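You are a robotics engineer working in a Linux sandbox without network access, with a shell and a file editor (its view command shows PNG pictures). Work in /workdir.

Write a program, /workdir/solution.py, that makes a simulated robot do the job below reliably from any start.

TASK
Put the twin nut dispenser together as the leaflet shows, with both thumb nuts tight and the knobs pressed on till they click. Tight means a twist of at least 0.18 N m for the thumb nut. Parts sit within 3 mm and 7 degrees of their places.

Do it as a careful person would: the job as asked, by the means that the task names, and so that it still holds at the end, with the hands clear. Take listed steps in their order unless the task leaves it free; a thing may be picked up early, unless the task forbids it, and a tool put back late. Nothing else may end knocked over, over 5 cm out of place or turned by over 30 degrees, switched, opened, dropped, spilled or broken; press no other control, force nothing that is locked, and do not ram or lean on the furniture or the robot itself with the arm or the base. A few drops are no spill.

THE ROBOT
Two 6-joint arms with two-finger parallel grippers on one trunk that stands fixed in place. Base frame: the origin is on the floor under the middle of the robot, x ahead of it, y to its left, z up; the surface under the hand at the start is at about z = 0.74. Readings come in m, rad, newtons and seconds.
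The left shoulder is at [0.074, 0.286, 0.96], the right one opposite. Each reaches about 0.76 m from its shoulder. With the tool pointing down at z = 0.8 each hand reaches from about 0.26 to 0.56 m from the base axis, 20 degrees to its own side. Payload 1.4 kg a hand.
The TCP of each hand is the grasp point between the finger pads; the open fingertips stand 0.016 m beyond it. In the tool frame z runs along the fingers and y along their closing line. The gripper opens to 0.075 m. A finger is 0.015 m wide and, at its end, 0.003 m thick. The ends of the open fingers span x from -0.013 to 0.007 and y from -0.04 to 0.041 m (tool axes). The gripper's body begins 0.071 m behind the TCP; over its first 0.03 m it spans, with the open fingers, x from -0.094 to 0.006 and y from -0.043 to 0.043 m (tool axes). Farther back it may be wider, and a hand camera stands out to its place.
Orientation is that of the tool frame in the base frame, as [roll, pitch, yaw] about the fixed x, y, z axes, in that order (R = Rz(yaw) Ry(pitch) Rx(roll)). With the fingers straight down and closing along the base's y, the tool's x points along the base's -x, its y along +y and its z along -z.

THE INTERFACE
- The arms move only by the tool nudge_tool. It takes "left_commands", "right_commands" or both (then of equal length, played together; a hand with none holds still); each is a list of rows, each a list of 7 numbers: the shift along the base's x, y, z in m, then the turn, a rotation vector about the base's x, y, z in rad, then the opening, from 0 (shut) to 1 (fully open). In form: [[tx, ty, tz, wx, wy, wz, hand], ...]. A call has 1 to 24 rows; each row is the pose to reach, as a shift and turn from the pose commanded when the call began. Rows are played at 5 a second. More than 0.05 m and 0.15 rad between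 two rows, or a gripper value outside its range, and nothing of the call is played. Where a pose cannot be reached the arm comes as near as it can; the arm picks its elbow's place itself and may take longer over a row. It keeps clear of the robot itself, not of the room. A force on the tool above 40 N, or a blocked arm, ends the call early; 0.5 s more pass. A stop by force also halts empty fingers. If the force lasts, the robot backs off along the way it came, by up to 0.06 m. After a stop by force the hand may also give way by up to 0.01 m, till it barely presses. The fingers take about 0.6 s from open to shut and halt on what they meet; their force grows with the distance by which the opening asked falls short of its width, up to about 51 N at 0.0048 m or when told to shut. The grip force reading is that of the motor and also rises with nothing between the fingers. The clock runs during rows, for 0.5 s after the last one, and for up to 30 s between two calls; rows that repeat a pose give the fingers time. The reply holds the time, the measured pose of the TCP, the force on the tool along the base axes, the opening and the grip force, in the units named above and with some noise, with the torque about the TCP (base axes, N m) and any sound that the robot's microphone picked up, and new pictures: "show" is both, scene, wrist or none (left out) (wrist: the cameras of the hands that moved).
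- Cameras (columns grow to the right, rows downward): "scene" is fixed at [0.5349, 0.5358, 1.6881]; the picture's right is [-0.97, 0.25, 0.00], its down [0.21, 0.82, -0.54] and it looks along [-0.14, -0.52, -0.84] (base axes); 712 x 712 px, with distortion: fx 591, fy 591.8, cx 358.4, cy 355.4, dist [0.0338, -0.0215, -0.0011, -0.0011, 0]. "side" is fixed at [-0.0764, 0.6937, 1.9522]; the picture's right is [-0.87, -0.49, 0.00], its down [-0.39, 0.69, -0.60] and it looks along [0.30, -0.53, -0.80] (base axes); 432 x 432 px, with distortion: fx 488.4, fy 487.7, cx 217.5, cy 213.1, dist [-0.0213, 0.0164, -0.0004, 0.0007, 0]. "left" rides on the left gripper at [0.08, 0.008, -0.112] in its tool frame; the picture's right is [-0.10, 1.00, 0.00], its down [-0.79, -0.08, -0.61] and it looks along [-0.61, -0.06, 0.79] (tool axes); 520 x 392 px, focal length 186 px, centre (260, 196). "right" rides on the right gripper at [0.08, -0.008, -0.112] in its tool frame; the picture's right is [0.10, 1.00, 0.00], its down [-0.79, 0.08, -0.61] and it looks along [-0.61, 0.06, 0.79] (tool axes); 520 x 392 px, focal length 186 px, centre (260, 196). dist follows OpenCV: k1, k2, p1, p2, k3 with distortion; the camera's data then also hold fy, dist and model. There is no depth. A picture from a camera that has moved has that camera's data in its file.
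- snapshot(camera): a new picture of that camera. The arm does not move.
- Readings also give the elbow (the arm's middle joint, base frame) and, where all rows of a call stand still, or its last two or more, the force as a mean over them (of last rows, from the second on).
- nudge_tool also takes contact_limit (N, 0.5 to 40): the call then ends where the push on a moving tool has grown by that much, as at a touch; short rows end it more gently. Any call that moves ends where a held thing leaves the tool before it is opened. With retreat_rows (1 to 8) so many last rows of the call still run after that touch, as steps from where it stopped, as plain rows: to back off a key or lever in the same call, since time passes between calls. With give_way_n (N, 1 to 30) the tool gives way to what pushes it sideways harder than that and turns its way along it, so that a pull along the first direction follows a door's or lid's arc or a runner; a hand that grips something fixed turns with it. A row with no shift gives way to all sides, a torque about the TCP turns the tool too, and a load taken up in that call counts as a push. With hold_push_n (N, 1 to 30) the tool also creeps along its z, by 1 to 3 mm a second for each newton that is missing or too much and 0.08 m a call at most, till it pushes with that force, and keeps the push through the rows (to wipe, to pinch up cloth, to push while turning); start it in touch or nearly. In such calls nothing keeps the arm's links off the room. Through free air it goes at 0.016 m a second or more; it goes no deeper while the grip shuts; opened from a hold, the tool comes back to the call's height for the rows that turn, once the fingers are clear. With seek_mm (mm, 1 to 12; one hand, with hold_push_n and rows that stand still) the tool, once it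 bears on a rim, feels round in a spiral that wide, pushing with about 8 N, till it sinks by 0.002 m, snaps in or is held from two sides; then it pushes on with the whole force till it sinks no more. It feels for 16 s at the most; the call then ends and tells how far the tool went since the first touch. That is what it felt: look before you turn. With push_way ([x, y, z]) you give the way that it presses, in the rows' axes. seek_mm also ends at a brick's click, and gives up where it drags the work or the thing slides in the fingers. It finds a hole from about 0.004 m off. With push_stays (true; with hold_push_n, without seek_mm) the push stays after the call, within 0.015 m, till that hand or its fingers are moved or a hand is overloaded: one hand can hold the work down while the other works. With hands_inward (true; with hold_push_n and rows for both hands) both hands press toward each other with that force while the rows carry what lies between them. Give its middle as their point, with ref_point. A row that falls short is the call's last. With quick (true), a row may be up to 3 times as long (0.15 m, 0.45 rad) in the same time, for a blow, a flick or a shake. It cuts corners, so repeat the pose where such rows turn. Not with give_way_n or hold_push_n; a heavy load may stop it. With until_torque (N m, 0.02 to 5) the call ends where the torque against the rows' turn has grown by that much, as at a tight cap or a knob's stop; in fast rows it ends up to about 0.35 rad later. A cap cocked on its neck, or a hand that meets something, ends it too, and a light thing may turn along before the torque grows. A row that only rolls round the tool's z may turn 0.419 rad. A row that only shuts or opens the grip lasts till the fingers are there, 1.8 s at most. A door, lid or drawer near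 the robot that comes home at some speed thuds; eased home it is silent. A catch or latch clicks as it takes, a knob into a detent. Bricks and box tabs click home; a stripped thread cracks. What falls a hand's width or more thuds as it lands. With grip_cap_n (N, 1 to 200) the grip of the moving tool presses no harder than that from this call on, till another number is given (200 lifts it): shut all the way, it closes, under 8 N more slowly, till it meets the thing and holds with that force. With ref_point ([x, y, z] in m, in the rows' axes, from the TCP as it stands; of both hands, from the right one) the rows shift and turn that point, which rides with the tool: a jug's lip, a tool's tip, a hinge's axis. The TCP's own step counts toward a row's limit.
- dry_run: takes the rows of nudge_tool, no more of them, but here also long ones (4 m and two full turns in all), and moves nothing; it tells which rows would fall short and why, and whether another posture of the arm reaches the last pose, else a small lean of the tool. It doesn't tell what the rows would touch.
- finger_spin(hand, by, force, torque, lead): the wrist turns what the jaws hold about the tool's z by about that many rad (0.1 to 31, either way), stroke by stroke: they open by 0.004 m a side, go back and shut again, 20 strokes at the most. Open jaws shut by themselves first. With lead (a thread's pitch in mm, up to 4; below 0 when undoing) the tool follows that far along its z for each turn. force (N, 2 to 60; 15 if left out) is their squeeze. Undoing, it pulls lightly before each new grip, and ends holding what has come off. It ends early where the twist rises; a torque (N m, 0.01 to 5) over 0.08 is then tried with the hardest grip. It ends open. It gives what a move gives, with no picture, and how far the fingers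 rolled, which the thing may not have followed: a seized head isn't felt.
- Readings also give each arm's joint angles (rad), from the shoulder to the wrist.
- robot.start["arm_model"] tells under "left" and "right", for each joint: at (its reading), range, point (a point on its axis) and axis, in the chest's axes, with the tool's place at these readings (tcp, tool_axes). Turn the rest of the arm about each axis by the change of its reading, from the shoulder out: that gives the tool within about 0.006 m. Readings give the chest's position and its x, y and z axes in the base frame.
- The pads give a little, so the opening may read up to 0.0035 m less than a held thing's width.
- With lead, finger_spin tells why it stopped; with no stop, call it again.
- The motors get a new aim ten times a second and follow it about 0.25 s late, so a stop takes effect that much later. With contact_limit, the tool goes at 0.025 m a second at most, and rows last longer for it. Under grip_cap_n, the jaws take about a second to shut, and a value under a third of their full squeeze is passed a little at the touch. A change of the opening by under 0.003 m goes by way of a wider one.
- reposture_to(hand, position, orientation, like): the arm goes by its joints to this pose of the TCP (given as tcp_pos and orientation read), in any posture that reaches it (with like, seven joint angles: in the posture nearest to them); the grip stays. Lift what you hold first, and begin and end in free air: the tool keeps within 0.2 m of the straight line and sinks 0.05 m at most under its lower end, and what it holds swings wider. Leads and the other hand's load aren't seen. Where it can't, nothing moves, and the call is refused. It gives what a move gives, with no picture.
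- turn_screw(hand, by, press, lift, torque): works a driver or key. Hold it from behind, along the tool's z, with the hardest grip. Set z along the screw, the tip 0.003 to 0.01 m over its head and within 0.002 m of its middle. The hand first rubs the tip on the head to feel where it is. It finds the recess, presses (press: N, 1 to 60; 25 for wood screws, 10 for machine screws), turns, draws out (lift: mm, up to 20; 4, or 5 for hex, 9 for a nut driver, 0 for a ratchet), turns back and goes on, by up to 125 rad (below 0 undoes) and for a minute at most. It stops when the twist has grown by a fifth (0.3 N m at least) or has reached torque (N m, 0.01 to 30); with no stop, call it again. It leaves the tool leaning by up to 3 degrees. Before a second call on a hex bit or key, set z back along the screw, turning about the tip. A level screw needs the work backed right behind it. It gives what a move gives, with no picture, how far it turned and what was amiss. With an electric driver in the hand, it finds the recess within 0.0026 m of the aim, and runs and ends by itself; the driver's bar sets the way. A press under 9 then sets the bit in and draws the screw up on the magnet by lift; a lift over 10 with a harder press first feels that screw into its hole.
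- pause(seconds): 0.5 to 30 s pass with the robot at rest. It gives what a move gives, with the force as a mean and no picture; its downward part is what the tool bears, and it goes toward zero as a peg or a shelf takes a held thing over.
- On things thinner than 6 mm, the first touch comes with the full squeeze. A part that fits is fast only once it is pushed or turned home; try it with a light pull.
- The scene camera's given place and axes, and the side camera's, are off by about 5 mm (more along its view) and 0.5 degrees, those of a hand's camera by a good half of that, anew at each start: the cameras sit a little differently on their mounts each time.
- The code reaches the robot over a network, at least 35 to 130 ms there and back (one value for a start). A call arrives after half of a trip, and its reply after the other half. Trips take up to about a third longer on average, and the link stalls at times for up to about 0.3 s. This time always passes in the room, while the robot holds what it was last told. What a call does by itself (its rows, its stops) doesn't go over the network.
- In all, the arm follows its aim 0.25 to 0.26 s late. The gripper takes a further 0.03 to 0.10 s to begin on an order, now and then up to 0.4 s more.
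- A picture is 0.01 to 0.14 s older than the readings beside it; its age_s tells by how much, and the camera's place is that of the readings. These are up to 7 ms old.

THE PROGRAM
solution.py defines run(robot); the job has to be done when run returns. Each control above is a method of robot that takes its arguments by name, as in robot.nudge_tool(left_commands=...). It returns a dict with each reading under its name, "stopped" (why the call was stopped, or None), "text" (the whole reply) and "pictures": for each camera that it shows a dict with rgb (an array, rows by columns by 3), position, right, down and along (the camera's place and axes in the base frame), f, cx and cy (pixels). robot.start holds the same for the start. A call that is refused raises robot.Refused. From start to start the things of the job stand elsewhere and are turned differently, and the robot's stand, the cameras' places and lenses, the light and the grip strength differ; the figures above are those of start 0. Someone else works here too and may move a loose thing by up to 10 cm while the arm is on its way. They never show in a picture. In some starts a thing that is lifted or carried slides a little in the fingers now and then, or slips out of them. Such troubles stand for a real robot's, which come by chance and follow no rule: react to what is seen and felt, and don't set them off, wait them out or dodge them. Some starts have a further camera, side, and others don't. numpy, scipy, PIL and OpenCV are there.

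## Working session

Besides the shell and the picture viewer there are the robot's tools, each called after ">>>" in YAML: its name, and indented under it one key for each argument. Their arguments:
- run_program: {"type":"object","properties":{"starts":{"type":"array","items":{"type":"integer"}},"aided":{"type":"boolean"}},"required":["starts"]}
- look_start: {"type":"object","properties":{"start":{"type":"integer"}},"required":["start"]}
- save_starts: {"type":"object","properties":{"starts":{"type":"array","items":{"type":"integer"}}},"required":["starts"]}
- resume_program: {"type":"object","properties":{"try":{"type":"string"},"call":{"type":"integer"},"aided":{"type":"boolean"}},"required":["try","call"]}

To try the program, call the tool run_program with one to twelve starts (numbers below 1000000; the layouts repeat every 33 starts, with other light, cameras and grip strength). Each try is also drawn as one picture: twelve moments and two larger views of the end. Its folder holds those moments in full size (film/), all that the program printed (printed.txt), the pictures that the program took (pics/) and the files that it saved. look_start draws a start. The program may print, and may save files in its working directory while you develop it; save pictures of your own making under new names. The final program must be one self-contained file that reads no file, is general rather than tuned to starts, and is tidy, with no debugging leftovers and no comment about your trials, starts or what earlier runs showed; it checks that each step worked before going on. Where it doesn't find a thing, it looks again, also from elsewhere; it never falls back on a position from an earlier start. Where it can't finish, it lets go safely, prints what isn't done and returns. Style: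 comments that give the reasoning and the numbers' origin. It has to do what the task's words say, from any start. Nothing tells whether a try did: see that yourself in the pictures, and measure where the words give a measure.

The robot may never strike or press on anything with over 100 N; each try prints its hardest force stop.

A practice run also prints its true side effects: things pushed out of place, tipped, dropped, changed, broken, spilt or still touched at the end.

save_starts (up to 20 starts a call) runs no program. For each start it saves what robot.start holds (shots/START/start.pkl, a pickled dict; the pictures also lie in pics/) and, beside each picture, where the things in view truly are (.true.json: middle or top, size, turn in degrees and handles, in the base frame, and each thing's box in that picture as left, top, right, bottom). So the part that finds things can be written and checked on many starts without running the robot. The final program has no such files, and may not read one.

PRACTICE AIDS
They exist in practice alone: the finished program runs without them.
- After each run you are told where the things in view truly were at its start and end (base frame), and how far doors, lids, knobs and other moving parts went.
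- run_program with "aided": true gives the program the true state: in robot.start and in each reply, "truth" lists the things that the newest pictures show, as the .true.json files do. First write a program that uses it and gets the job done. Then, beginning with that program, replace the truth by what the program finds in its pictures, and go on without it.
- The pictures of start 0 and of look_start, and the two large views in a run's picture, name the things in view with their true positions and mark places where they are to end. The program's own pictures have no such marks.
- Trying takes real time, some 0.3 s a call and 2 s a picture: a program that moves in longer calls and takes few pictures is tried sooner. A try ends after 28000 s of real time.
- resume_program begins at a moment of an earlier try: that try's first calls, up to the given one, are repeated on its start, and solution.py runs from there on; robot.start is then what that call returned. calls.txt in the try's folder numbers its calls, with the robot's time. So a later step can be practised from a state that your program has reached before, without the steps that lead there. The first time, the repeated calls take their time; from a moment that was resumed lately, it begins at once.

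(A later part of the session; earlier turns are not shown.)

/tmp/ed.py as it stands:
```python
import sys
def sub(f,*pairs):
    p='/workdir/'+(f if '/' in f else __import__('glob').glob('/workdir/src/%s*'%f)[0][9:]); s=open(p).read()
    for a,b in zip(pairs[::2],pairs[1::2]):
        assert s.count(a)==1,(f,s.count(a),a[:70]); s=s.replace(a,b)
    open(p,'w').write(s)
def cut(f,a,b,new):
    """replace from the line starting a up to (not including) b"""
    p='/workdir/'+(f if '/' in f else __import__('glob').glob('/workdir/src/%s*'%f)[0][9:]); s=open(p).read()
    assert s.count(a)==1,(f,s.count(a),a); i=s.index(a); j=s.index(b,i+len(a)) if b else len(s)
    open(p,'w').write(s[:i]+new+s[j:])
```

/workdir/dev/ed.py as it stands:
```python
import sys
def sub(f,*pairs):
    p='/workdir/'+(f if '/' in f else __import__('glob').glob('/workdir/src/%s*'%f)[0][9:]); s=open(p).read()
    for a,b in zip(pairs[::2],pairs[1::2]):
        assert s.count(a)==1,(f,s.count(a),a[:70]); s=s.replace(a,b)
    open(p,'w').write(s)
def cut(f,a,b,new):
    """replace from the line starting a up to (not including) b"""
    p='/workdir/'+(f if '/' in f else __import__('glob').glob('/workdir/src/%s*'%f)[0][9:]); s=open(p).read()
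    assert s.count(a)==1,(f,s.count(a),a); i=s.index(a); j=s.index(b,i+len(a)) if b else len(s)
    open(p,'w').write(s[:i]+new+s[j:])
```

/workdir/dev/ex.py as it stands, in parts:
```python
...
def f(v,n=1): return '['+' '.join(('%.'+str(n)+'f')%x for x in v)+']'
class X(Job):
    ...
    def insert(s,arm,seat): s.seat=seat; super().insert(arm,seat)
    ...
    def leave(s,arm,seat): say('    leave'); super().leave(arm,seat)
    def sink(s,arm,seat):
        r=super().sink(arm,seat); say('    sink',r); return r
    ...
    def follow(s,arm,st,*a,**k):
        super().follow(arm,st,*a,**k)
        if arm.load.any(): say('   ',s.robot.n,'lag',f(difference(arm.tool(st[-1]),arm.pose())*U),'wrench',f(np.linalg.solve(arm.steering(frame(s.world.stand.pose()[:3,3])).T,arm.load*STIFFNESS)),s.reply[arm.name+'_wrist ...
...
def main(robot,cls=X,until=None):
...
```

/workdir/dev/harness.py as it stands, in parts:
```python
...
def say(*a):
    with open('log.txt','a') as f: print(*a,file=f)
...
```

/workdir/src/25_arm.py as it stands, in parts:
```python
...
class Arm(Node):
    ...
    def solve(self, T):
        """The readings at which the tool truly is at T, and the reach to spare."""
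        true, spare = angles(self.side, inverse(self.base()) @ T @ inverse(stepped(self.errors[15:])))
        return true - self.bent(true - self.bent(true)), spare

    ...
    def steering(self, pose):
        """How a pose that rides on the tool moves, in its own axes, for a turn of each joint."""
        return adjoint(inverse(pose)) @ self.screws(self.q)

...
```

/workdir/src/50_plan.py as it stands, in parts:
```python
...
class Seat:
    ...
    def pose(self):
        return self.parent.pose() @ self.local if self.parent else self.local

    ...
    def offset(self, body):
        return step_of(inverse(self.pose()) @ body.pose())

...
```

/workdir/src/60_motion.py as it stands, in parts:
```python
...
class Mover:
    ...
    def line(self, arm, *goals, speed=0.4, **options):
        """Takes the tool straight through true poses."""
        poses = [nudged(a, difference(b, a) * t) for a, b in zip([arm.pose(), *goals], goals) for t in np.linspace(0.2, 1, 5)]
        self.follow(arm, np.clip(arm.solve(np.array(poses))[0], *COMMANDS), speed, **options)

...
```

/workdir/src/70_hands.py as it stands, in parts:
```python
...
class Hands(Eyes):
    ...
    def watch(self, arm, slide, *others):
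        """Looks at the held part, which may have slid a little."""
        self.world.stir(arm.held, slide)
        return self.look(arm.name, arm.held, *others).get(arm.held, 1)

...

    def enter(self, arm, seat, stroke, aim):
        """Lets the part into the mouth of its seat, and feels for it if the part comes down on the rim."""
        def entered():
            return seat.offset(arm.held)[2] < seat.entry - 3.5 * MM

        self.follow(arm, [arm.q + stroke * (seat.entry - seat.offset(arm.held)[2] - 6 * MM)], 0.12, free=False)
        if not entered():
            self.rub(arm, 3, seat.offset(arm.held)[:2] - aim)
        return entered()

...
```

```bash
cd /workdir; cat runs/029*/log.txt | cut -c1-260 | grep -v "  end"
```

```text
== knob call 0 t 804.8 cpu 0
  pick knob right tilt 24 w 28.5 at [0.278 0.038 0.749] trust 0.84
    2 look knob 0.95  e-t(abs) [-0.8 4.4 0.0]
    4 steer 1 from 3.2 [0.3 -1.0 -0.6 -0.2 0.2 0.1]
    6 look knob 0.89  e-t [2.3 0.4 2.1] tilt 0
    width 27.6 in hand [0.5 0.1 0.5 0.2 1.1 -0.0]
    7 look knob 0.79 wheel -1.00 off [0.0 -5.2 25.8 -1.1 -0.9 -0.1] e-t [-0.0 0.1 0.2] tilt 91
    9 steer 1 from 5.3 [-1.0 -0.8 18.4 1.0 0.2 0.4]
    10 look knob 0.76 wheel -1.00 off [-2.3 0.5 20.2 1.5 0.3 0.1] e-t [0.6 0.8 0.2] tilt 91
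    12 steer 2 from 3.9 [-0.5 0.5 15.9 2.8 -0.3 1.9]
    13 P [-0.3 -0.0 8.7 4.5 0.3 1.3] [-0.3, -1.1, 0.1] stan [0.0 -11.6 55.0] y0 t0 | whee [48.2 -6.3 124.0] y-1 t90 | hous [48.2 0.8 106.0] y0 t0 | knob [49.2 -49.8 124.0] y4 t92
    13 enter True [-0.3 -0.0 8.7 4.5 0.3 1.3]
    14 P [2.7 2.2 -3.0 0.1 -0.2 -0.4] [-3.2, -4.7, 2.9] stan [0.0 -11.6 55.0] y0 t0 | whee [48.6 -3.3 126.0] y-1 t85 | hous [48.3 1.8 108.0] y0 t5 | knob [48.1 -35.5 129.0] y0 t91
  HEARD 15 snap
    15 P [-0.3 -0.8 -3.9 -0.5 0.3 0.2] [-2.5, -1.7, 2.7] stan [0.0 -11.6 55.0] y0 t0 | whee [48.4 -5.3 125.0] y0 t88 | hous [48.2 0.8 107.0] y0 t2 | knob [48.0 -36.5 126.0] y0 t91
    15 press True [-0.3 -0.8 -3.9 -0.5 0.3 0.2] [-2.5, -1.7, 2.7]
until
```

```bash
cd /workdir; grep -n "== thumb" runs/027_*/log.txt | cut -c1-90; python3 dev/ent.py nut 27 2>&1 | cut -c1-170 | head -70
```

```text
runs/027_start12/log.txt:74:== thumb nut call 111 t 209.7 cpu 34
runs/027_start12/log.txt:94:== thumb nut call 191 t 393.5 cpu 41
runs/027_start12/log.txt:142:== thumb nut call 257 t 488.8 cpu 51
runs/027_start12/log.txt:187:== thumb nut call 313 t 569.1 cpu 62
runs/027_start12/log.txt:231:== thumb nut call 373 t 655.5 cpu 72
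runs/027_start12/log.txt:274:== thumb nut call 433 t 739.4 cpu 81
runs/027_start12/log.txt:322:== thumb nut call 503 t 830.6 cpu 90
runs/027_start12/log.txt:367:== thumb nut call 559 t 910.2 cpu 98
runs/027_start17/log.txt:48:== thumb nut call 64 t 125.9 cpu 27
runs/027_start17/log.txt:81:== thumb nut call 164 t 341.9 cpu 34
runs/027_start17/log.txt:126:== thumb nut call 223 t 429.9 cpu 44
runs/027_start19/log.txt:83:== thumb nut call 100 t 221.5 cpu 39
runs/027_start19/log.txt:104:== thumb nut call 164 t 391.1 cpu 45
runs/027_start20/log.txt:46:== thumb nut call 51 t 114.3 cpu 32
runs/027_start20/log.txt:72:== thumb nut call 118 t 278.5 cpu 38
runs/027_start29/log.txt:46:== thumb nut call 49 t 106.6 cpu 26
runs/027_start29/log.txt:66:== thumb nut call 109 t 259.5 cpu 32
runs/027_start3/log.txt:52:== thumb nut call 62 t 130.6 cpu 28
runs/027_start3/log.txt:72:== thumb nut call 129 t 304.0 cpu 34
runs/027_start30/log.txt:73:== thumb nut call 102 t 186.3 cpu 31
runs/027_start30/log.txt:100:== thumb nut call 202 t 392.9 cpu 37
runs/027_start7/log.txt:45:== thumb nut call 53 t 109.0 cpu 26
runs/027_start7/log.txt:87:== thumb nut call 293 t 568.5 cpu 36
027_12 122 l24 0 OK r pre [ 0.   1.2 10.8] at [-0.4 -0.5  4.1] post [-1.3 -1.4 -1.3] rot [-1.1 -0.4  0. ] e-t [-0.7  1.3  0.8]
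027_12 207 r42 0 -- r pre [-0.2 -0.1  9.8] at [-0.1 -0.7  5.8] post [-0.5 -1.2  5.1] rot [-1.3  0.2 -0.1] e-t None
027_12 215 r42 1 -- r pre [-0.4  0.   9.1] at [-0.6 -1.2  4.9] post [ 0.9 -1.8  3.6] rot [-1.2 -1.   0.8] e-t None
027_12 223 r42 2 -- r pre [0.1 1.7 9.2] at [0.1 1.5 5.8] post [0.  1.1 5.3] rot [-0.7  0.2  0.9] e-t None
027_12 233 r42 3 -- r pre [0.4 0.6 9.1] at [0.8 0.8 5.6] post [0.5 0.3 5.1] rot [-1.3  0.8 -0.2] e-t None
027_12 240 r42 4 -- r pre [ 0.2 -0.7 12.1] at [ 0.3 -2.2  5.2] post [-0.1 -2.5  4.7] rot [-1.5 -0.   0.3] e-t None
027_12 252 r42 5 -- r pre [-0.9  2.7  9.9] at [-0.1  2.   5.6] post [-0.1  1.6  5.2] rot [0.  0.  0.7] e-t None
027_12 268 r48 0 -- r pre [-0.1  0.4  8.7] at [-0.5  0.2  6.3] post [ 0.1 -0.3  6. ] rot [-1.3 -0.7 -1.8] e-t None
027_12 278 r48 1 -- r pre [ 0.3 -0.2 10.9] at [ 0.4 -1.3  6.1] post [-0.8 -1.6  5.6] rot [-1.2  0.6 -1.8] e-t None
027_12 290 r48 2 -- r pre [0.2 0.9 9.8] at [-0.1  0.2  6.1] post [-0.3 -0.2  5.7] rot [-0.2 -0.1 -0.5] e-t None
027_12 295 r48 3 -- r pre [-0.2  0.5 11.7] at [0.1 0.8 5.4] post [0.7 0.5 4.8] rot [ 0.5 -0.1 -0.4] e-t None
027_12 300 r48 4 -- r pre [-0.6 -1.7  9.3] at [-0.8 -0.2  5.9] post [-0.4 -0.8  5.3] rot [-0.1 -0.1  0.5] e-t None
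027_12 308 r48 5 -- r pre [-0.2  3.3  9.5] at [-0.4  2.7  6.5] post [-0.3  2.3  6.1] rot [0.  0.1 0.4] e-t None
027_12 329 r36 0 -- r pre [-0.1  1.3  8.9] at [0.2 0.8 5.7] post [-0.1 -0.1  5.3] rot [-0.3  0.5 -1.5] e-t None
027_12 337 r36 1 -- r pre [ 0.1 -0.1  7.9] at [ 0.1 -0.5  5.5] post [-0.3 -0.8  5.2] rot [ 0.1 -0.3 -0.8] e-t None
027_12 343 r36 2 -- r pre [-0.4  2.4 12.4] at [-1.1  4.8  6.3] post [-0.8  4.4  5.9] rot [ 1.1  0.3 -0.7] e-t None
027_12 351 r36 3 -- r pre [ 0.3  1.2 10.9] at [ 0.1 -0.4  5.3] post [-0.3 -0.7  4.9] rot [-0.9  1.2 -1.4] e-t None
027_12 361 r36 4 -- r pre [ 0.  -1.7 11.5] at [ 0.1 -2.8  4.8] post [ 0.4 -3.1  3.5] rot [-1.1 -0.2  1.4] e-t None
027_12 368 r36 5 -- r pre [-0.5  3.2  9.7] at [-1.1  2.5  5.9] post [-0.8  2.1  5.6] rot [-0.1 -0.4  0.8] e-t None
027_12 385 r42 0 -- r pre [-0.4  0.3  8.7] at [-0.4 -0.1  5.9] post [-0.6 -0.6  5.5] rot [-1.5  1.4 -2. ] e-t None
027_12 390 r42 1 -- r pre [-0.2 -0.4 10.1] at [-0.7 -0.8  5.6] post [-0.4 -1.4  5.1] rot [-1.2 -0.2  0. ] e-t None
027_12 400 r42 2 -- r pre [ 0.4  2.4 12.2] at [0.5 1.4 6.3] post [-0.2  1.1  6. ] rot [ 0.3  0.1 -1.5] e-t None
027_12 409 r42 3 -- r pre [-0.3  0.1 10.9] at [-0.3  0.1  6.1] post [-0.4 -0.2  5.7] rot [-0.6 -0.   0.2] e-t None
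027_12 420 r42 4 -- r pre [-0.3 -1.7 10.4] at [-0.4 -1.9  6. ] post [-0.6 -2.2  5.6] rot [-1.8  0.1 -0.3] e-t None
027_12 428 r42 5 -- r pre [-0.1  3.   9. ] at [-0.2  2.7  6.8] post [-0.2  2.2  6.4] rot [ 0.3 -0.5 -1.6] e-t None
027_12 450 r36 0 -- r pre [-0.3 -0.2  8.1] at [-0.7 -0.1  5.8] post [-0.2 -0.8  5.3] rot [-0.2 -1.5  0.7] e-t None
027_12 460 r36 1 -- r pre [ 0.2 -0.3 12.6] at [-0.6 -1.8  6.3] post [-0.1 -2.   6. ] rot [-0.9 -0.6 -1.4] e-t None
027_12 471 r36 2 -- r pre [ 0.   1.  11.1] at [ 0.5 -0.9  5.9] post [ 0.5 -1.2  5.6] rot [-0.6 -1.4  1.6] e-t None
027_12 483 r36 3 -- r pre [ 0.2 -0.2  7.5] at [ 0.2 -0.7  5.8] post [ 0.5 -0.8  5.4] rot [ 0.3 -0.9 -1.4] e-t None
027_12 490 r36 4 -- r pre [-0.7 -1.  10. ] at [-1.4 -1.6  6.5] post [-0.5 -1.9  5.9] rot [-0.1 -0.  -1.5] e-t None
027_12 498 r36 5 -- r pre [-0.   2.1 10. ] at [-0.1  0.3  5.3] post [-0.1  0.1  5.2] rot [-1.2 -1.   1.6] e-t None
027_12 516 r48 0 -- r pre [-0.4  0.4 10.8] at [-0.5 -0.5  6.5] post [-0.6 -0.8  6. ] rot [-0.2  1.4 -1.7] e-t None
027_12 524 r48 1 -- r pre [-0.1  0.6 12. ] at [ 0.2 -0.2  5.6] post [ 0.  -0.6  5.1] rot [-0.3 -1.1  0.5] e-t None
027_12 531 r48 2 -- r pre [-0.3  1.5  7.9] at [-0.6  0.7  5.7] post [-0.3  0.4  5.2] rot [-1.5 -0.2 -0.9] e-t None
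027_12 541 r48 3 -- r pre [ 0.2  0.7 10.2] at [0.3 0.8 5.7] post [-0.5  0.4  5. ] rot [ 0.  -1.2  1. ] e-t None
027_12 547 r48 4 -- r pre [ 0.2 -0.9 11.6] at [ 0.5 -2.5  5.2] post [ 1.1 -3.9  3.1] rot [-1.9 -0.9  0.5] e-t None
027_12 554 r48 5 -- r pre [ 0.1  3.2 12.1] at [-0.6  1.8  6.3] post [0.1 1.1 5.8] rot [ 0.4 -0.6  0.3] e-t None
027_12 572 l48 0 -- r pre [0.2 0.2 7.6] at [-0.1  1.   5.8] post [0.2 1.  5.1] rot [-0.3 -0.5  0.3] e-t None
027_12 578 l48 1 -- r pre [-0.4 -0.3  7.8] at [-0.4  0.2  4.4] post [0.1 0.5 3.8] rot [-0.5 -0.5  0.2] e-t None
027_12 586 l48 2 -- r pre [-0.2  0.8  7.4] at [0.1 0.2 4.2] post [0.4 0.  3.5] rot [-0.1 -1.4  1.3] e-t None
027_12 596 l48 3 -- r pre [-0.3 -0.1  7.7] at [-0.1 -0.7  5.3] post [ 0.2 -0.7  4.5] rot [ 0.2 -1.2  0.7] e-t None
027_12 604 l48 4 -- r pre [-0.2 -2.  10.9] at [-0.3 -2.8  5.5] post [ 0.3 -3.   5. ] rot [-0.5 -1.  -0.1] e-t None
027_12 612 l48 5 OK r pre [0.4 2.4 9.7] at [0.6 1.7 5.1] post [ 2.1  0.5 -1.5] rot [ 0.1 -0.4 -1.6] e-t None
027_17 78 r24 0 -- r pre [0.2 0.4 8.3] at [ 0.  -0.3  4.7] post [-0.5 -2.2  3.4] rot [-1.8  1.2  1.5] e-t None
027_17 86 r24 1 -- r pre [ 0.5 -0.1 11.5] at [-0.  -1.4  5.1] post [ 0.2 -1.6  4.6] rot [-1.   1.3 -3.3] e-t None
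027_17 96 r24 2 OK r pre [ 0.5  1.3 10.4] at [ 0.2 -0.   4.6] post [ 1.  -1.8  2.2] rot [-0.2  1.5 -3.1] e-t None
027_17 178 l36 0 -- r pre [0.1 1.1 9.8] at [-0.1  0.2  4.8] post [0.1 0.  4.3] rot [ 0.2 -0.5 -0. ] e-t [ 1.4 -1.8  0.8]
027_17 185 l36 1 -- r pre [-0.2 -1.   9. ] at [-0.3 -1.5  4.7] post [-0.1 -1.7  4.3] rot [-0.5 -0.2 -1. ] e-t [ 0.9 -1.1 -0.1]
027_17 193 l36 2 -- r pre [-0.3  1.5 10.9] at [0.1 0.  4.5] post [ 0.3 -0.1  4.3] rot [-0.7 -0.9  0.1] e-t [ 0.8 -0.5 -0. ]
027_17 201 l36 3 -- r pre [-0.4  0.3 11.8] at [-0.  -1.3  4.9] post [-0.1 -1.4  4.5] rot [-0.9 -0.6 -1.4] e-t [-0.3 -1.2 -0.3]
027_17 211 l36 4 -- r pre [-0.4 -1.1 11.9] at [-0.4 -2.2  4.8] post [-0.4 -2.4  4.4] rot [-1.1 -0.6 -1.8] e-t [ 0.9 -0.7  0.4]
027_17 218 l36 5 -- r pre [-0.4  3.3  9.9] at [-0.9  2.2  5.1] post [-0.6  1.9  4.8] rot [ 0.1 -0.5 -2.2] e-t [-0.1 -1.4  0.3]
027_17 233 l30 0 -- r pre [-0.1  0.2  9.7] at [-0.4  0.1  5.2] post [-0.2 -0.   5. ] rot [-0.9 -1.   2. ] e-t [0.4 0.5 0.6]
027_17 240 l30 1 -- r pre [ 0.4 -0.9 10.4] at [ 0.6 -0.1  5.1] post [ 0.5 -0.4  4.6] rot [-0.6 -0.7  0.9] e-t [1.  1.  0.9]
027_17 251 l30 2 -- r pre [-0.1  1.1  8.4] at [-0.4  0.1  6. ] post [ 0.5 -1.6  4.2] rot [-0.5 -0.   0.5] e-t [0.5 0.4 0.3]
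027_17 257 l30 3 OK   pre [ 0.   0.5 12. ] at [-0.2 -1.2  1.4] post [-0.2 -1.2  1.4] rot [-1.3  0.3 -0.9] e-t [ 0.7  0.4 -0.7]
027_19 113 l18 0 OK   pre [-0.2  0.4  9.3] at [-0.8 -1.5 -0.2] post [-0.8 -1.5 -0.2] rot [-1.3  1.  -3.1] e-t [-0.8 -0.6  1. ]
027_19 180 l24 0 OK r pre [-0.2 -0.   8.8] at [-0.5  1.   4.5] post [-0.5  0.6 -0.8] rot [-1.  -0.1 -0.1] e-t None
027_20 64 l18 0 -- r pre [-0.1  1.7  8.8] at [-0.2  0.2  4.9] post [-0.9 -1.5  3.5] rot [-1.4 -0.4  0.9] e-t [ 0.6 -1.  -0.2]
027_20 70 l18 1 OK   pre [-0.6  0.2  8.6] at [-0.2 -1.3 -0.9] post [-0.2 -1.3 -0.9] rot [-1.5 -0.1  0.2] e-t [ 0.6 -0.3 -0.7]
027_20 134 l36 0 -- r pre [ 0.6  0.9 10.3] at [ 1.7 -0.3  4.4] post [ 2.2 -0.6  4.2] rot [-0.4 -1.  -0.2] e-t None
027_20 139 l36 1 OK   pre [-0.1  0.5 10.4] at [-0.3 -0.   1.1] post [-0.3 -0.   1.1] rot [-1.5 -0.7  1.2] e-t None
027_29 60 l18 0 OK   pre [-0.3  1.7 10. ] at [ 0.  -0.1 -0. ] post [ 0.  -0.1 -0. ] rot [-0.7  0.7 -0.2] e-t [-0.2 -0.9 -0.1]
027_29 123 l18 0 -- r pre [ 0.2  1.6 11.4] at [0.4 1.  6.2] post [-0.   0.8  6.4] rot [-0.7  0.3 -0.8] e-t None
027_29 129 l18 1 OK   pre [ 0.1  0.8 10.2] at [ 0.2 -0.8  1.4] post [ 0.2 -0.8  1.4] rot [-1.3  0.8 -2.4] e-t None
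027_3 75 r18 0 OK   pre [-0.1  0.2  8.7] at [ 0.1 -0.7  2. ] post [ 0.1 -0.7  2. ] rot [-1.4  0.1 -3.1] e-t None
027_3 139 r42 0 OK   pre [-0.5  0.6  8.9] at [-0.7 -1.   0.3] post [-0.7 -1.   0.3] rot [-1.6 -0.1 -0.9] e-t [-0.3 -0.8  1.1]
027_30 116 l36 0 -- r pre [-0.6  0.7  8.6] at [-1.   0.2  7.7] post [ 0.  -0.7  5.5] rot [-0.4 -1.2  1.5] e-t [ 0.8 -0.6  0.9]
027_30 126 l36 1 OK   pre [ 0.2  0.9 12.5] at [-0.2 -1.7  0.2] post [-0.2 -1.7  0.2] rot [-0.9 -0.3 -0.5] e-t [ 1.  -0.2  0.8]
027_30 214 r42 0 OK r pre [-0.5  1.1 11.5] at [-0.2 -0.1  5.4] post [ 0.1 -2.1  2.3] rot [-1.3 -0.5  0.8] e-t None
```

```bash
cd /workdir; for k in housing lid hopper ticket; do echo $k; python3 dev/ent.py $k 27 2>&1 | cut -c1-170 | grep -v " 0 OK  "; done
```

```text
housing
027_12 731 r48 0 OK r pre [-0.   0.1 27.5] at [-0.4 -1.2 21.2] post [ 0.1 -2.8 15.8] rot [-1.3 -0.6  0.3] e-t [ 0.4 -2.3  0.3]
027_12 747 l48 0 OK r pre [-0.3  0.9 28.2] at [-2.2 -0.9 19.7] post [-3.3 -0.7 14.7] rot [-0.4  1.5  0.1] e-t [-1.6 -0.6 -0.2]
027_17 368 l12 0 -- r pre [ 1.1  1.1 25.9] at [ 0.6  0.1 20.8] post [-0.2 -0.6 19.9] rot [-0.8  1.  -0.2] e-t [-1.1 -0.3  0.4]
027_17 374 l12 1 OK r pre [ 0.7  0.2 26.4] at [ 0.3 -1.  19.7] post [-0.  -0.9 17.4] rot [-0.5  0.6 -0.3] e-t [-0.8 -0.5  0.2]
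027_19 260 l18 0 OK r pre [ 0.   0.8 25.5] at [-0.1 -0.7 20.3] post [-1.  -0.5 14.4] rot [-0.5 -0.   0. ] e-t [ 0.1 -0.7 -0. ]
027_19 291 l18 0 -- r pre [ 0.8  1.4 26.1] at [ 0.4  0.  21.2] post [ 0.4 -0.5 20.2] rot [-0.5  0.4 -0. ] e-t [ 0.3  0.9 -0.3]
027_19 298 l18 1 -- r pre [ 1.   0.2 28.7] at [ 0.7 -1.9 21.3] post [ 0.7 -2.  21.2] rot [-0.9  0.6 -0.4] e-t [-0.6  0.2 -0.6]
027_19 308 l18 2 OK   pre [ 0.1  2.6 27.5] at [-0.4  0.6 17.6] post [-0.4  0.6 17.6] rot [ 0.1  0.3 -0.6] e-t [-0.3  0.3 -0.4]
027_29 200 l6 0 -- r pre [-0.7  2.2 27.1] at [-0.4  2.1 22.8] post [-0.1  2.2 22.8] rot [0.3 0.3 0.3] e-t [1.  0.2 1.2]
027_29 204 l6 1 OK   pre [-0.1 -1.1 26.1] at [-0.8 -1.9 18.8] post [-0.8 -1.9 18.8] rot [-0.7  0.2  0.5] e-t [ 0.6 -0.8  0.8]
027_3 204 r24 0 OK r pre [-0.5  1.9 28. ] at [ 1.2 -1.1 20.9] post [ 0.9 -0.4 17.5] rot [-0.7 -0.6 -0.2] e-t [ 0.1 -0.1 -0.3]
027_30 370 r24 0 -- r pre [ 0.4 -0.2 26.4] at [ 0.9 -1.7 22.5] post [ 1.  -1.8 22.1] rot [ 1.2  0.4 -0.2] e-t [-0.3 -0.6  0.1]
027_30 376 r24 1 -- r pre [-0.6 -0.9 27.3] at [ 0.8 -3.8 21.9] post [ 0.9 -4.  21.9] rot [-0.5 -0.1  0.1] e-t [ 0.1 -0.6 -0. ]
027_30 383 r24 2 -- r pre [-0.8  3.8 27.4] at [ 0.2  2.4 22.3] post [ 0.2  2.1 22.3] rot [ 0.4  0.1 -0.3] e-t [0.2 0.1 0.1]
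027_30 390 r24 3 -- r pre [ 0.6  0.  25.7] at [ 2.3 -2.1 22.6] post [ 1.6 -1.  21. ] rot [-0.7 -0.2 -0.1] e-t [-1.   0.7  1.4]
027_30 396 r24 4 -- r pre [-0.7 -1.9 25.8] at [-0.2 -2.7 21.9] post [-0.1 -2.9 21.8] rot [-1.2 -0.   0.7] e-t [-0.  -0.1  0.5]
027_30 403 r24 5 -- r pre [-0.7  4.9 27.5] at [ 0.6  3.  21.8] post [ 0.5  2.7 21.9] rot [-0.   0.  -0.7] e-t [-0.7  0.  -0.4]
027_30 421 r30 0 -- r pre [-0.6  2.  28.7] at [ 0.4 -0.1 22.1] post [-0.2 -0.8 19.7] rot [-0.3 -0.6  0. ] e-t [-1.1  1.1 -0.1]
027_30 428 r30 1 -- r pre [-1.  -0.6 27.7] at [-0.4 -1.9 21.1] post [-0.5 -2.4 20.8] rot [-0.7 -0.9  0.3] e-t [ 0.8  0.7 -1.2]
027_30 439 r30 2 OK r pre [-1.2  3.4 29. ] at [-0.5  1.3 20.3] post [-0.1 -0.2 15.2] rot [-0.4 -1.   0.1] e-t [ 0.4  0.4 -0.6]
027_30 459 r36 0 -- r pre [-0.7  0.3 27.3] at [ 0.7 -0.6 22. ] post [ 0.6 -1.  21.9] rot [ 0.5 -1.2 -0.2] e-t [-0.4 -0.3 -0.4]
027_30 466 r36 1 -- r pre [ 0.1 -1.2 28.5] at [ 1.5 -2.3 21.9] post [ 1.7 -2.4 21.6] rot [-0.5 -1.2 -0.4] e-t [ 0.3  0.4 -0.1]
027_30 477 r36 2 OK   pre [ 0.   3.1 26. ] at [ 0.2 -0.9 19.5] post [ 0.2 -0.9 19.5] rot [-1.6 -1.2 -0.1] e-t [ 0.1 -0.1 -0.3]
027_7 376 r12 0 -- r pre [ 0.2  0.7 28.3] at [-0.5 -1.6 22.3] post [-0.2 -1.6 22.1] rot [-1.1 -0.7 -0.7] e-t [ 0.4  1.  -0.5]
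027_7 381 r12 1 OK   pre [ 0.3  0.6 28. ] at [-1.2 -0.9 15.2] post [-1.2 -0.9 15.2] rot [-1.3  0.4  0.4] e-t [ 0.3  1.1 -0.4]
027_7 393 r-6 0 -- r pre [ 0.8 -0.  25.3] at [ 0.7  0.1 22.8] post [ 0.5  0.7 22.6] rot [-1.1 -0.4  0.1] e-t [-0.4 -0.8  0.9]
027_7 398 r-6 1 OK r pre [ 0.5 -1.5 26.2] at [ 0.6 -3.  20.7] post [ 0.1 -3.1 16. ] rot [-2.3  0.   0. ] e-t [-0.5 -1.2  0.8]
lid
027_12 970 l48 0 OK r pre [-0.  -0.5 12.2] at [ 0.9 -0.3  6.1] post [ 0.3 -3.5 -0.2] rot [-1.1  0.9  0.6] e-t [0.6 0.8 1.3]
027_12 991 r54 0 OK r pre [ 0.8 -0.6 12.2] at [ 0.6 -0.4  9.2] post [-0.  -3.1  4.2] rot [-3.6 -0.3 -0.1] e-t [2.  0.9 0.3]
027_12 1000 r54 1 -- r pre [-0.2 -2.8 12.1] at [-0.1 -2.3  6.1] post [-0.4 -3.   5.3] rot [-1.8 -0.3 -0.2] e-t [1.9 1.2 0.9]
027_12 1005 r54 2 OK r pre [-0.9  1.  12.4] at [-1.7  1.3  7.4] post [-0.4 -1.7 -0.8] rot [-1.4 -0.5  0.1] e-t [1.7 0.8 1.1]
027_17 573 l30 0 -- r pre [-0.2  0.6 10.9] at [0.8 2.7 7. ] post [1.3 2.4 7. ] rot [ 0.  -0.4  0.4] e-t [-0.4 -1.2  0.5]
027_17 578 l30 1 OK   pre [ 0.3 -0.9 10.7] at [-0.4 -2.   2.6] post [-0.4 -2.   2.6] rot [-1.4  0.6  0.2] e-t [-0.2 -0.8  1.5]
027_17 599 r48 0 -- r pre [-1.2 -0.1 12.8] at [-1.2  1.6 11.2] post [ 0.2  0.4 10.3] rot [0.7 0.6 0.1] e-t [-0.1  1.8  0.7]
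027_17 608 r48 1 -- r pre [ 0.5 -2.1 11.1] at [ 0.5 -2.7  6.5] post [ 1.1 -3.4  5.7] rot [-1.5  0.2  0.8] e-t [-0.4  1.4  0.6]
027_17 616 r48 2 -- r pre [-0.4  0.9 12.8] at [-1.6  0.6  5.6] post [-1.3  0.5  5.2] rot [-0.8  0.1  0.2] e-t [0.1 1.1 0.4]
027_17 621 r48 3 OK r pre [-0.1 -1.3 11.6] at [-0.   1.1  5.4] post [-0.7  0.6  4.5] rot [-0.2 -0.2 -0.2] e-t [-0.1  0.8  0.9]
027_17 630 r48 4 -- r pre [-0.5 -4.1 13.1] at [-2.5 -3.4  6.9] post [-2.9 -3.2  6. ] rot [-1.3  0.1  0.3] e-t [0.1 1.7 0.5]
027_17 636 r48 5 OK   pre [-0.4  2.8 10.6] at [-0.   2.6  1.1] post [-0.   2.6  1.1] rot [ 0.2 -1.4 -0.1] e-t [0.6 1.4 1.7]
027_20 428 l12 0 -- r pre [-0.  -0.9 12.5] at [-1.2  4.4 10.1] post [-0.6  1.4 10.9] rot [-0.9 -0.5  0.2] e-t [ 0.5 -2.3  2.8]
027_20 434 l12 1 OK   pre [-0.9 -2.6 11.3] at [-1.5 -1.8  3.3] post [-1.5 -1.8  3.3] rot [-2.5 -0.7 -0.2] e-t [ 1.2 -2.2  3. ]
027_29 519 l30 0 -- r pre [ 0.3  0.9 12.5] at [-1.2  4.9  7.9] post [-2.   3.2  7.8] rot [-0.8 -0.5 -0.3] e-t [-0.9  0.4  0.6]
027_29 525 l30 1 OK   pre [-0.  -2.  10.5] at [-0.4 -0.3  3.7] post [-0.4 -0.3  3.7] rot [-1.5 -1.  -0.4] e-t [-0.   1.3  0.3]
027_3 381 l54 0 -- r pre [-0.5 -0.9 11.3] at [ 0.  -1.1  6.9] post [-1.9 -1.   5.7] rot [0.5 0.6 0.3] e-t [-0.7  0.8  0.4]
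027_3 387 l54 1 -- r pre [-1.8  0.5 12.3] at [-1.9  1.5  6.5] post [-2.7  1.2  5.9] rot [-0.2  1.4  0.1] e-t [0.1 0.5 0.4]
027_3 395 l54 2 -- r pre [ 1.5 -0.7 10.9] at [ 1.9 -0.6  5.8] post [ 5.2 -2.2  4.7] rot [-1.7 -1.3 -1.4] e-t [0.5 0.3 0.6]
027_3 402 l54 3 -- r pre [ 0.3  0.1 12.1] at [0.1 1.  6.6] post [-0.3  1.2  5.8] rot [-0.4  0.5 -0.1] e-t [-0.7 -0.  -0.3]
027_3 410 l54 4 -- r pre [-4.  -0.2 12.7] at [-2.8  1.7  6.1] post [-4.9  0.9  5. ] rot [-0.7  1.2  0.3] e-t [-0.8  1.6  0.7]
027_3 416 l54 5 OK r pre [ 2.7  0.3 11.4] at [1.7 2.3 8.5] post [-0.4  0.3  0.7] rot [-1.2  1.4  0.9] e-t [ 1.   0.2 -0.3]
hopper
027_12 926 r48 0 -- r pre [ 0.4  1.4 11.5] at [1.2 1.7 8.6] post [1.9 0.8 7.6] rot [-0.6 -0.6 -0.2] e-t [ 0.4 -2.5  2.4]
027_12 933 r48 1 OK r pre [ 0.3 -1.   9.7] at [ 0.9 -2.3  6.1] post [ 3.9 -4.1 -0.3] rot [-1.4 -0.8 -0.1] e-t [ 2.2 -2.   1.3]
027_12 950 l48 0 -- r pre [ 1.1  0.2 10. ] at [ 0.9 -0.5  7.2] post [-0.1 -0.9  6.5] rot [-0.4  0.7 -0.7] e-t [-0.6  0.6 -0. ]
027_12 956 l48 1 OK   pre [ 0.4 -1.4 11. ] at [-1.1 -2.1  1.7] post [-1.1 -2.1  1.7] rot [-1.3  0.5  0.3] e-t [0.  0.2 1.6]
027_17 559 r48 0 OK r pre [-0.8 -0.3 12.8] at [-1.  -0.2  5.8] post [-1.5  0.4 -0.4] rot [0.5 0.8 0.4] e-t [0.7 0.  0.6]
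027_19 1180 l30 0 OK r pre [-0.3  1.6 13.7] at [-1.1  0.7  6.1] post [ 1.7  0.3 -1.6] rot [-1.7 -0.2  0.3] e-t [ 0.1  3.  -1.2]
027_19 1198 l36 0 -- r pre [ 0.2 -0.4 11.8] at [-0.6 -1.   5.9] post [ 0.5 -1.2  5.1] rot [-1.6 -0.1 -0.3] e-t [ 1.5  3.  -1.5]
027_19 1203 l36 1 OK r pre [ 1.  -1.5 10.1] at [1.2 0.9 4.6] post [ 2.2 -0.4 -1.5] rot [-1.4  0.1 -0.1] e-t [ 0.2  2.3 -0.8]
027_20 409 r54 1 OK   pre [-0.6 -0.2 11. ] at [-0.9  0.2  2.6] post [-0.9  0.2  2.6] rot [0.9 0.4 0.3] e-t [ -8.1  -4.1 -14.5]
027_29 504 l36 0 OK r pre [ 0.6  1.3 12.7] at [1.5 1.6 5.7] post [ 1.5 -3.8  0.4] rot [-2.6 -0.4 -0.4] e-t [-0.1  0.1 -0.6]
027_3 346 r30 0 -- r pre [-0.4  0.3 10.5] at [-0.  -0.5  6. ] post [ 1.3 -0.7  5.5] rot [-1.2 -0.3  0.9] e-t [ 0.1  2.3 -1.5]
027_3 351 r30 1 OK   pre [ 0.6  0.  11.2] at [ 0.6 -0.6  2.4] post [ 0.6 -0.6  2.4] rot [-1.6 -0.1 -0.2] e-t [-0.6  1.3 -1.2]
027_30 627 l36 0 OK r pre [ 0.8  0.1 10.3] at [0.  0.  5.5] post [-4.1 -3.1  0.1] rot [-1.4  1.8 -0.4] e-t [-0.7  1.1 -1.5]
027_30 642 r36 0 -- r pre [-0.3  1.6 10.6] at [0.2 0.8 7.3] post [-0.  -0.   6.9] rot [-0.1 -0.7  0.9] e-t [ 0.9 -0.9  0.2]
027_30 651 r36 1 OK r pre [ 0.4 -1.4 11.7] at [ 0.7 -0.9  5.8] post [ 1.2 -3.8  0.7] rot [-1.3 -0.8  0.4] e-t [ 0.8 -0.8 -0.3]
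ticket
027_12 1025 r48 0 OK r pre [-0.6  1.9 15.1] at [ 0.2 -0.8  7.4] post [ 0.4 -2.6  5.7] rot [-2.5  0.4  0.3] e-t [ 1.  -1.2 -0.6]
027_17 651 r42 0 OK r pre [-1.1  0.7 12.9] at [ 0.9 -0.5  6.6] post [ 1.  -1.7  3.6] rot [-0.3  0.2 -0.2] e-t [ 0.4 -1.2 -0.4]
027_19 1268 l60 0 OK r pre [ 0.8  2.4 14. ] at [0.5 0.7 7.9] post [-1.  -3.6  3.6] rot [-0.8 -0.  -0. ] e-t [0.5 1.7 0.4]
027_19 1284 l42 0 OK r pre [ 1.   3.  15.8] at [-0.3 -1.2  6.8] post [-1.5 -2.1  4.6] rot [-0.3  0.6 -0.2] e-t [ 0.1 -0.9  1.1]
027_29 562 l42 0 -- r pre [-1.3  2.5 14.5] at [-0.5 -0.4  6.9] post [-1.2 -1.1  6.7] rot [-0.1 -0.8 -0.8] e-t [-0.7  0.2 -0.1]
027_29 568 l42 1 OK   pre [-1.5  1.4 14.4] at [-0.5 -0.6  6.5] post [-0.5 -0.6  6.5] rot [-0.2 -1.1 -0.3] e-t [-0.1  0.9  0.1]
027_29 585 l42 0 -- r pre [-0.1  3.3 14.6] at [ 0.2  2.6 10.2] post [ 0.2  2.5 10.3] rot [ 0.9  0.5 -0.8] e-t [-0.7 -2.7  0.4]
027_29 594 l42 1 OK r pre [ 0.2  0.9 14.1] at [ 0.2 -2.2  6.9] post [ 0.2 -3.2  4.8] rot [-0.5  0.2 -0.6] e-t [-0.3 -2.8  0.6]
027_30 698 r42 0 OK r pre [-1.8  0.9 15.9] at [-0.  -1.1  7.2] post [ 0.4 -1.2  6.5] rot [ 0.1 -1.1 -0.2] e-t [-0.5  0.8  0.4]
027_30 715 r42 0 -- r pre [-1.1  1.1 14.5] at [-0.3 -0.2  7.5] post [ 0.2 -0.4  7.2] rot [ 0.4 -0.5 -0.6] e-t [-0.8  1.3 -0.5]
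027_30 722 r42 1 -- r pre [-1.7  0.1 14.4] at [-0.9 -0.3  8. ] post [ 0.1 -0.4  7.4] rot [-0.3 -0.8 -0.3] e-t [-0.9  1.6  0.3]
027_30 729 r42 2 OK r pre [-1.8  3.2 15.3] at [0.2 0.7 6.7] post [-0.1  0.2  3.6] rot [ 0.1 -1.   0.2] e-t [-0.7  0.8 -0.5]
027_7 654 r54 0 OK r pre [ 0.6  3.  14.2] at [-0.9 -0.2  7.3] post [-0.8 -2.2  4.6] rot [-0.7  0.8 -0.1] e-t [ 0.3 -1.  -0.1]
027_7 673 r42 0 -- r pre [ 0.3  2.1 12.5] at [0.4 0.8 7. ] post [0.2 0.3 6.7] rot [ 0.3  0.6 -0.9] e-t [-0.7  0.1  0.3]
027_7 679 r42 1 -- r pre [ 0.5  2.  15. ] at [ 0.2 -0.7  8. ] post [ 0.7 -1.   7.6] rot [-0.5 -0.1 -1. ] e-t [-0.6  0.4  0. ]
027_7 685 r42 2 OK   pre [-0.4  4.9 14.4] at [-0.7  0.5  5.8] post [-0.7  0.5  5.8] rot [-0.2 -0.3  0. ] e-t [-0.4  0.2  0.2]
```

```bash
cd /workdir; python3 - <<'E'
import sys; sys.path.insert(0,'dev')
from ed import *
cut('70','    def enter(self, arm, seat, stroke, aim):','    def sink(',
'''    def grope(self, arm, miss, push, reach):
        """Commands, call by call, that drag the held part round in a widening spiral under a light push (N).
        The spiral's middle is back by the miss; it grows to the reach (m), and so does the pull against friction."""
        J, stroke = arm.steering(arm.held.pose())[:3], self.stroke(arm)
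        give = J / STIFFNESS
        turns = np.linalg.solve(give @ J.T, give)[:2]
        angle = 0.8 * np.arange(60)[:, None]
        size = 0.15 + 0.85 * angle / angle[-1]
        out, ahead = np.c_[np.cos(angle), np.sin(angle)], np.c_[-np.sin(angle), np.cos(angle)]
        # Joints that stand still are made ready to go down.
        lead = np.clip(2 * ahead @ turns - 0.6 * np.sign(stroke) * (abs(stroke) > 0.7), -1, 1) * arm.band
        loads = 0.6 * push * size * ahead @ give[:2] - push * give[2]
        return np.split(arm.q + arm.sag + (reach * size * out - miss) @ turns + lead + loads, self.pieces)

    pieces = 6

    def enter(self, arm, seat, stroke, aim):
        """Lets the part into the mouth of its seat, and feels for it if the part comes down on the rim."""
        def entered():
            return seat.offset(arm.held)[2] < seat.entry - 3.5 * MM

        self.follow(arm, [arm.q + stroke * (seat.entry - seat.offset(arm.held)[2] - 6 * MM)], 0.12, free=False)
        for commands in self.grope(arm, seat.offset(arm.held)[:2] - aim, 2.5, 4 * MM):
            if entered():
                break
            self.play(arm, commands)
        return entered()

''')
E
cat > dev/x_nut.py <<'E'
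from ex import *
class E(X):
    groping=False; limit=3; pieces=30
    def play(s,arm,c,openings=None,**k):
        super().play(arm,c,openings,**k)
        if s.groping: say('   ',s.robot.n,'G',f(s.seat.offset(arm.held)*U),s.reply[arm.name+'_wrist_force'])
    def enter(s,arm,seat,*a):
        s.groping=True; r=super().enter(arm,seat,*a); s.groping=False; s.limit-=1
        if r:
            s.line(arm,arm.pose(),show='both'); s.watch(arm,.3,seat.parent)
        if not s.limit: raise KeyboardInterrupt
        s.pieces=6
        return False
    def finish(s): pass
E
cat > solution.py <<'E'
import sys; sys.path.insert(0,'/workdir/dev')
from x_nut import *
def run(robot): main(robot,E)
E
```

```text
(no output)
```

>>> resume_program:
  try: "027_start12"
  call: 191
  aided: true

```text
start 12: the program ran to its end; ended at 470 s after 47 calls; force stops 0; side effects: nd nut1 is still touched; picture: runs/030_start12/film.png
truly, at the start (base frame, m): dispenser stand middle [0.572, 0.05, 0.795], turned -81.0 degrees; bridge plate middle [0.436, 0.027, 0.745], turned -87.0 degrees; catch cup middle [0.349, 0.121, 0.761], turned -69.0 degrees; wheel housing middle [0.675, 0.36, 0.771], turned -18.0 degrees; paddle wheel middle [0.388, 0.276, 0.758], turned -89.0 degrees; hopper middle [0.616, 0.537, 0.794], turned 178.0 degrees; red hopper lid middle [0.402, 0.481, 0.754], turned 74.0 degrees; red price ticket middle [0.678, -0.327, 0.769], turned -97.0 degrees; catch cup middle [0.424, -0.227, 0.761], turned 132.0 degrees; wheel housing middle [0.509, -0.163, 0.771], turned -105.0 degrees; paddle wheel middle [0.541, -0.246, 0.758], turned -90.0 degrees; hopper middle [0.553, -0.342, 0.794], turned -113.0 degrees; green hopper lid middle [0.417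, -0.368, 0.754], turned -19.0 degrees; green price ticket middle [0.688, -0.242, 0.769], turned -97.0 degrees; thumb nut middle [0.485, 0.384, 0.748], turned 20.0 degrees; wheel knob middle [0.584, 0.337, 0.749], turned -155.0 degrees
truly, at the end (base frame, m): dispenser stand middle [0.572, 0.05, 0.795], turned -81.0 degrees; bridge plate middle [0.584, 0.053, 0.833], turned -80.0 degrees; catch cup middle [0.577, 0.1, 0.777], turned -90.0 degrees; wheel housing middle [0.675, 0.36, 0.771], turned -18.0 degrees; paddle wheel middle [0.388, 0.276, 0.758], turned -89.0 degrees; hopper middle [0.616, 0.537, 0.794], turned 178.0 degrees; red hopper lid middle [0.402, 0.481, 0.754], turned 74.0 degrees; red price ticket middle [0.678, -0.327, 0.769], turned -97.0 degrees; catch cup middle [0.593, 0.006, 0.777], turned 126.0 degrees; wheel housing middle [0.509, -0.163, 0.771], turned -105.0 degrees; paddle wheel middle [0.541, -0.246, 0.758], turned -90.0 degrees; hopper middle [0.541, -0.426, 0.794], turned 179.0 degrees; green hopper lid middle [0.417, -0.368, 0.754], turned -19.0 degrees; green price ticket middle [0.688, -0.242, 0.769], turned -97.0 degrees; thumb nut middle [0.564, 0.168, 0.846], turned -51.0 degrees; wheel knob middle [0.584, 0.337, 0.749], turned -155.0 degrees
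restore /workdir/runs/027_start12/ck_393.5_0.5500_0.2264_191.pkl 393.5_0.5499_0.2263
until | placed 4 | t 470 wall 164 cpu 9 MB 228 | []
```

```bash
cd /workdir; cat runs/030*/log.txt | cut -c1-200 | grep -v "  end"
```

```text
== thumb nut call 0 t 393.5 cpu 1
  pick thumb nut right tilt 42 w 24.6 at [0.349 -0.042 0.748] trust 0.52
    193 look nut 0.89  
    195 steer 1 from 3.4 [-1.5 -0.4 0.8 -0.1 -1.1 0.1]
    197 look nut 0.90  
    width 23.4 in hand [2.1 -0.3 -1.4 0.1 1.6 -0.2]
    198 look nut 0.95 stand 0.77 off [3.2 5.2 23.9 -0.0 0.3 -0.5] 
    201 steer 2 from 4.6 [0.9 0.2 8.5 -0.2 0.5 -0.4]
    202 look nut 0.95 stand 0.87 off [1.9 0.1 7.8 -1.4 -0.0 -0.6] 
    204 steer 2 from 2.9 [0.3 0.0 7.8 -1.3 0.7 -0.4]
    205 G [0.2 -0.6 5.2 -1.6 1.0 -0.8] [-3.0, -2.0, 1.6]
    206 G [-2.8 -0.8 4.6 -1.7 1.2 -0.5] [-2.0, -2.0, 2.1]
    207 G [-3.0 -0.9 5.2 -1.7 1.2 -0.7] [5.0, 1.6, 2.2]
    208 G [2.3 -1.5 4.9 -1.8 0.7 -1.0] [3.3, 1.1, 0.3]
    209 G [3.0 -1.5 2.2 -1.9 0.5 -1.0] [-1.4, 0.7, 1.0]
    209 enter True [3.0 -1.5 2.2 -1.9 0.5 -1.0]
    210 look nut 0.96 stand 0.75 off [1.1 -1.0 3.3 -1.5 0.5 -0.7] 
    211 look nut 0.94 stand 0.78 off [1.1 -4.4 9.5 -3.1 0.1 -0.9] 
    213 look nut 0.99 stand 0.80 off [-0.4 -1.2 7.6 -1.1 -0.2 0.2] 
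    216 steer 3 from 2.5 [0.1 0.1 8.7 -0.6 -0.8 0.7]
    217 G [0.0 -0.2 7.3 -0.8 -0.8 0.7] [-0.7, 0.6, 1.0]
    218 G [-2.3 -2.4 2.6 -1.4 -0.5 0.7] [2.7, -0.8, 1.1]
    219 G [-2.3 -2.7 3.2 -1.4 -0.5 0.7] [6.3, 1.6, -0.9]
    220 G [3.2 -2.7 2.9 -1.4 -1.0 0.2] [2.2, 2.7, -0.6]
    221 G [2.8 -2.2 2.5 -1.3 -0.9 0.2] [-1.7, -1.0, 0.0]
    222 G [-3.0 -2.3 2.1 -1.3 -0.3 0.8] [1.3, -1.3, 1.2]
    222 enter True [-3.0 -2.3 2.1 -1.3 -0.3 0.8]
    223 look nut 1.00 stand 0.87 off [0.3 -1.4 3.8 -0.9 -0.6 0.4] 
    224 look nut 0.95 stand 0.76 off [0.9 -1.9 16.6 -0.7 -1.1 0.6] 
    227 steer 2 from 4.5 [-0.5 1.9 13.9 0.5 0.1 -0.3]
    228 look nut 0.84 stand 0.72 off [-1.4 2.6 15.1 1.4 0.1 -0.1] 
    229 steer 1 from 5.2 [-0.2 1.3 9.0 0.8 -0.7 0.8]
    230 look nut 1.00 stand 0.75 off [-0.1 1.2 8.8 -0.1 -0.8 0.7] 
    231 G [-0.0 0.9 5.8 -0.4 -0.9 0.7] [-2.0, -1.0, 2.2]
    232 G [-3.1 0.9 5.5 -0.4 -0.7 1.0] [-2.7, -1.6, 3.1]
    233 G [-2.9 0.6 6.6 -0.4 -0.7 1.0] [2.9, 0.6, 1.8]
    234 G [2.2 0.4 6.1 -0.4 -1.1 0.6] [0.9, 2.0, 1.4]
    235 G [2.7 1.2 5.8 -0.3 -1.2 0.5] [-2.9, -1.4, 2.4]
    236 G [-3.9 1.4 5.6 -0.3 -0.5 1.3] [-1.8, -2.0, 4.0]
    237 G [0.8 -2.1 1.9 -1.1 -0.6 0.7] [7.5, 2.7, -0.6]
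    237 enter True [0.8 -2.1 1.9 -1.1 -0.6 0.7]
    238 look nut 0.98 stand 0.76 off [0.9 -1.2 1.9 -0.8 -0.4 0.7] 
until
```

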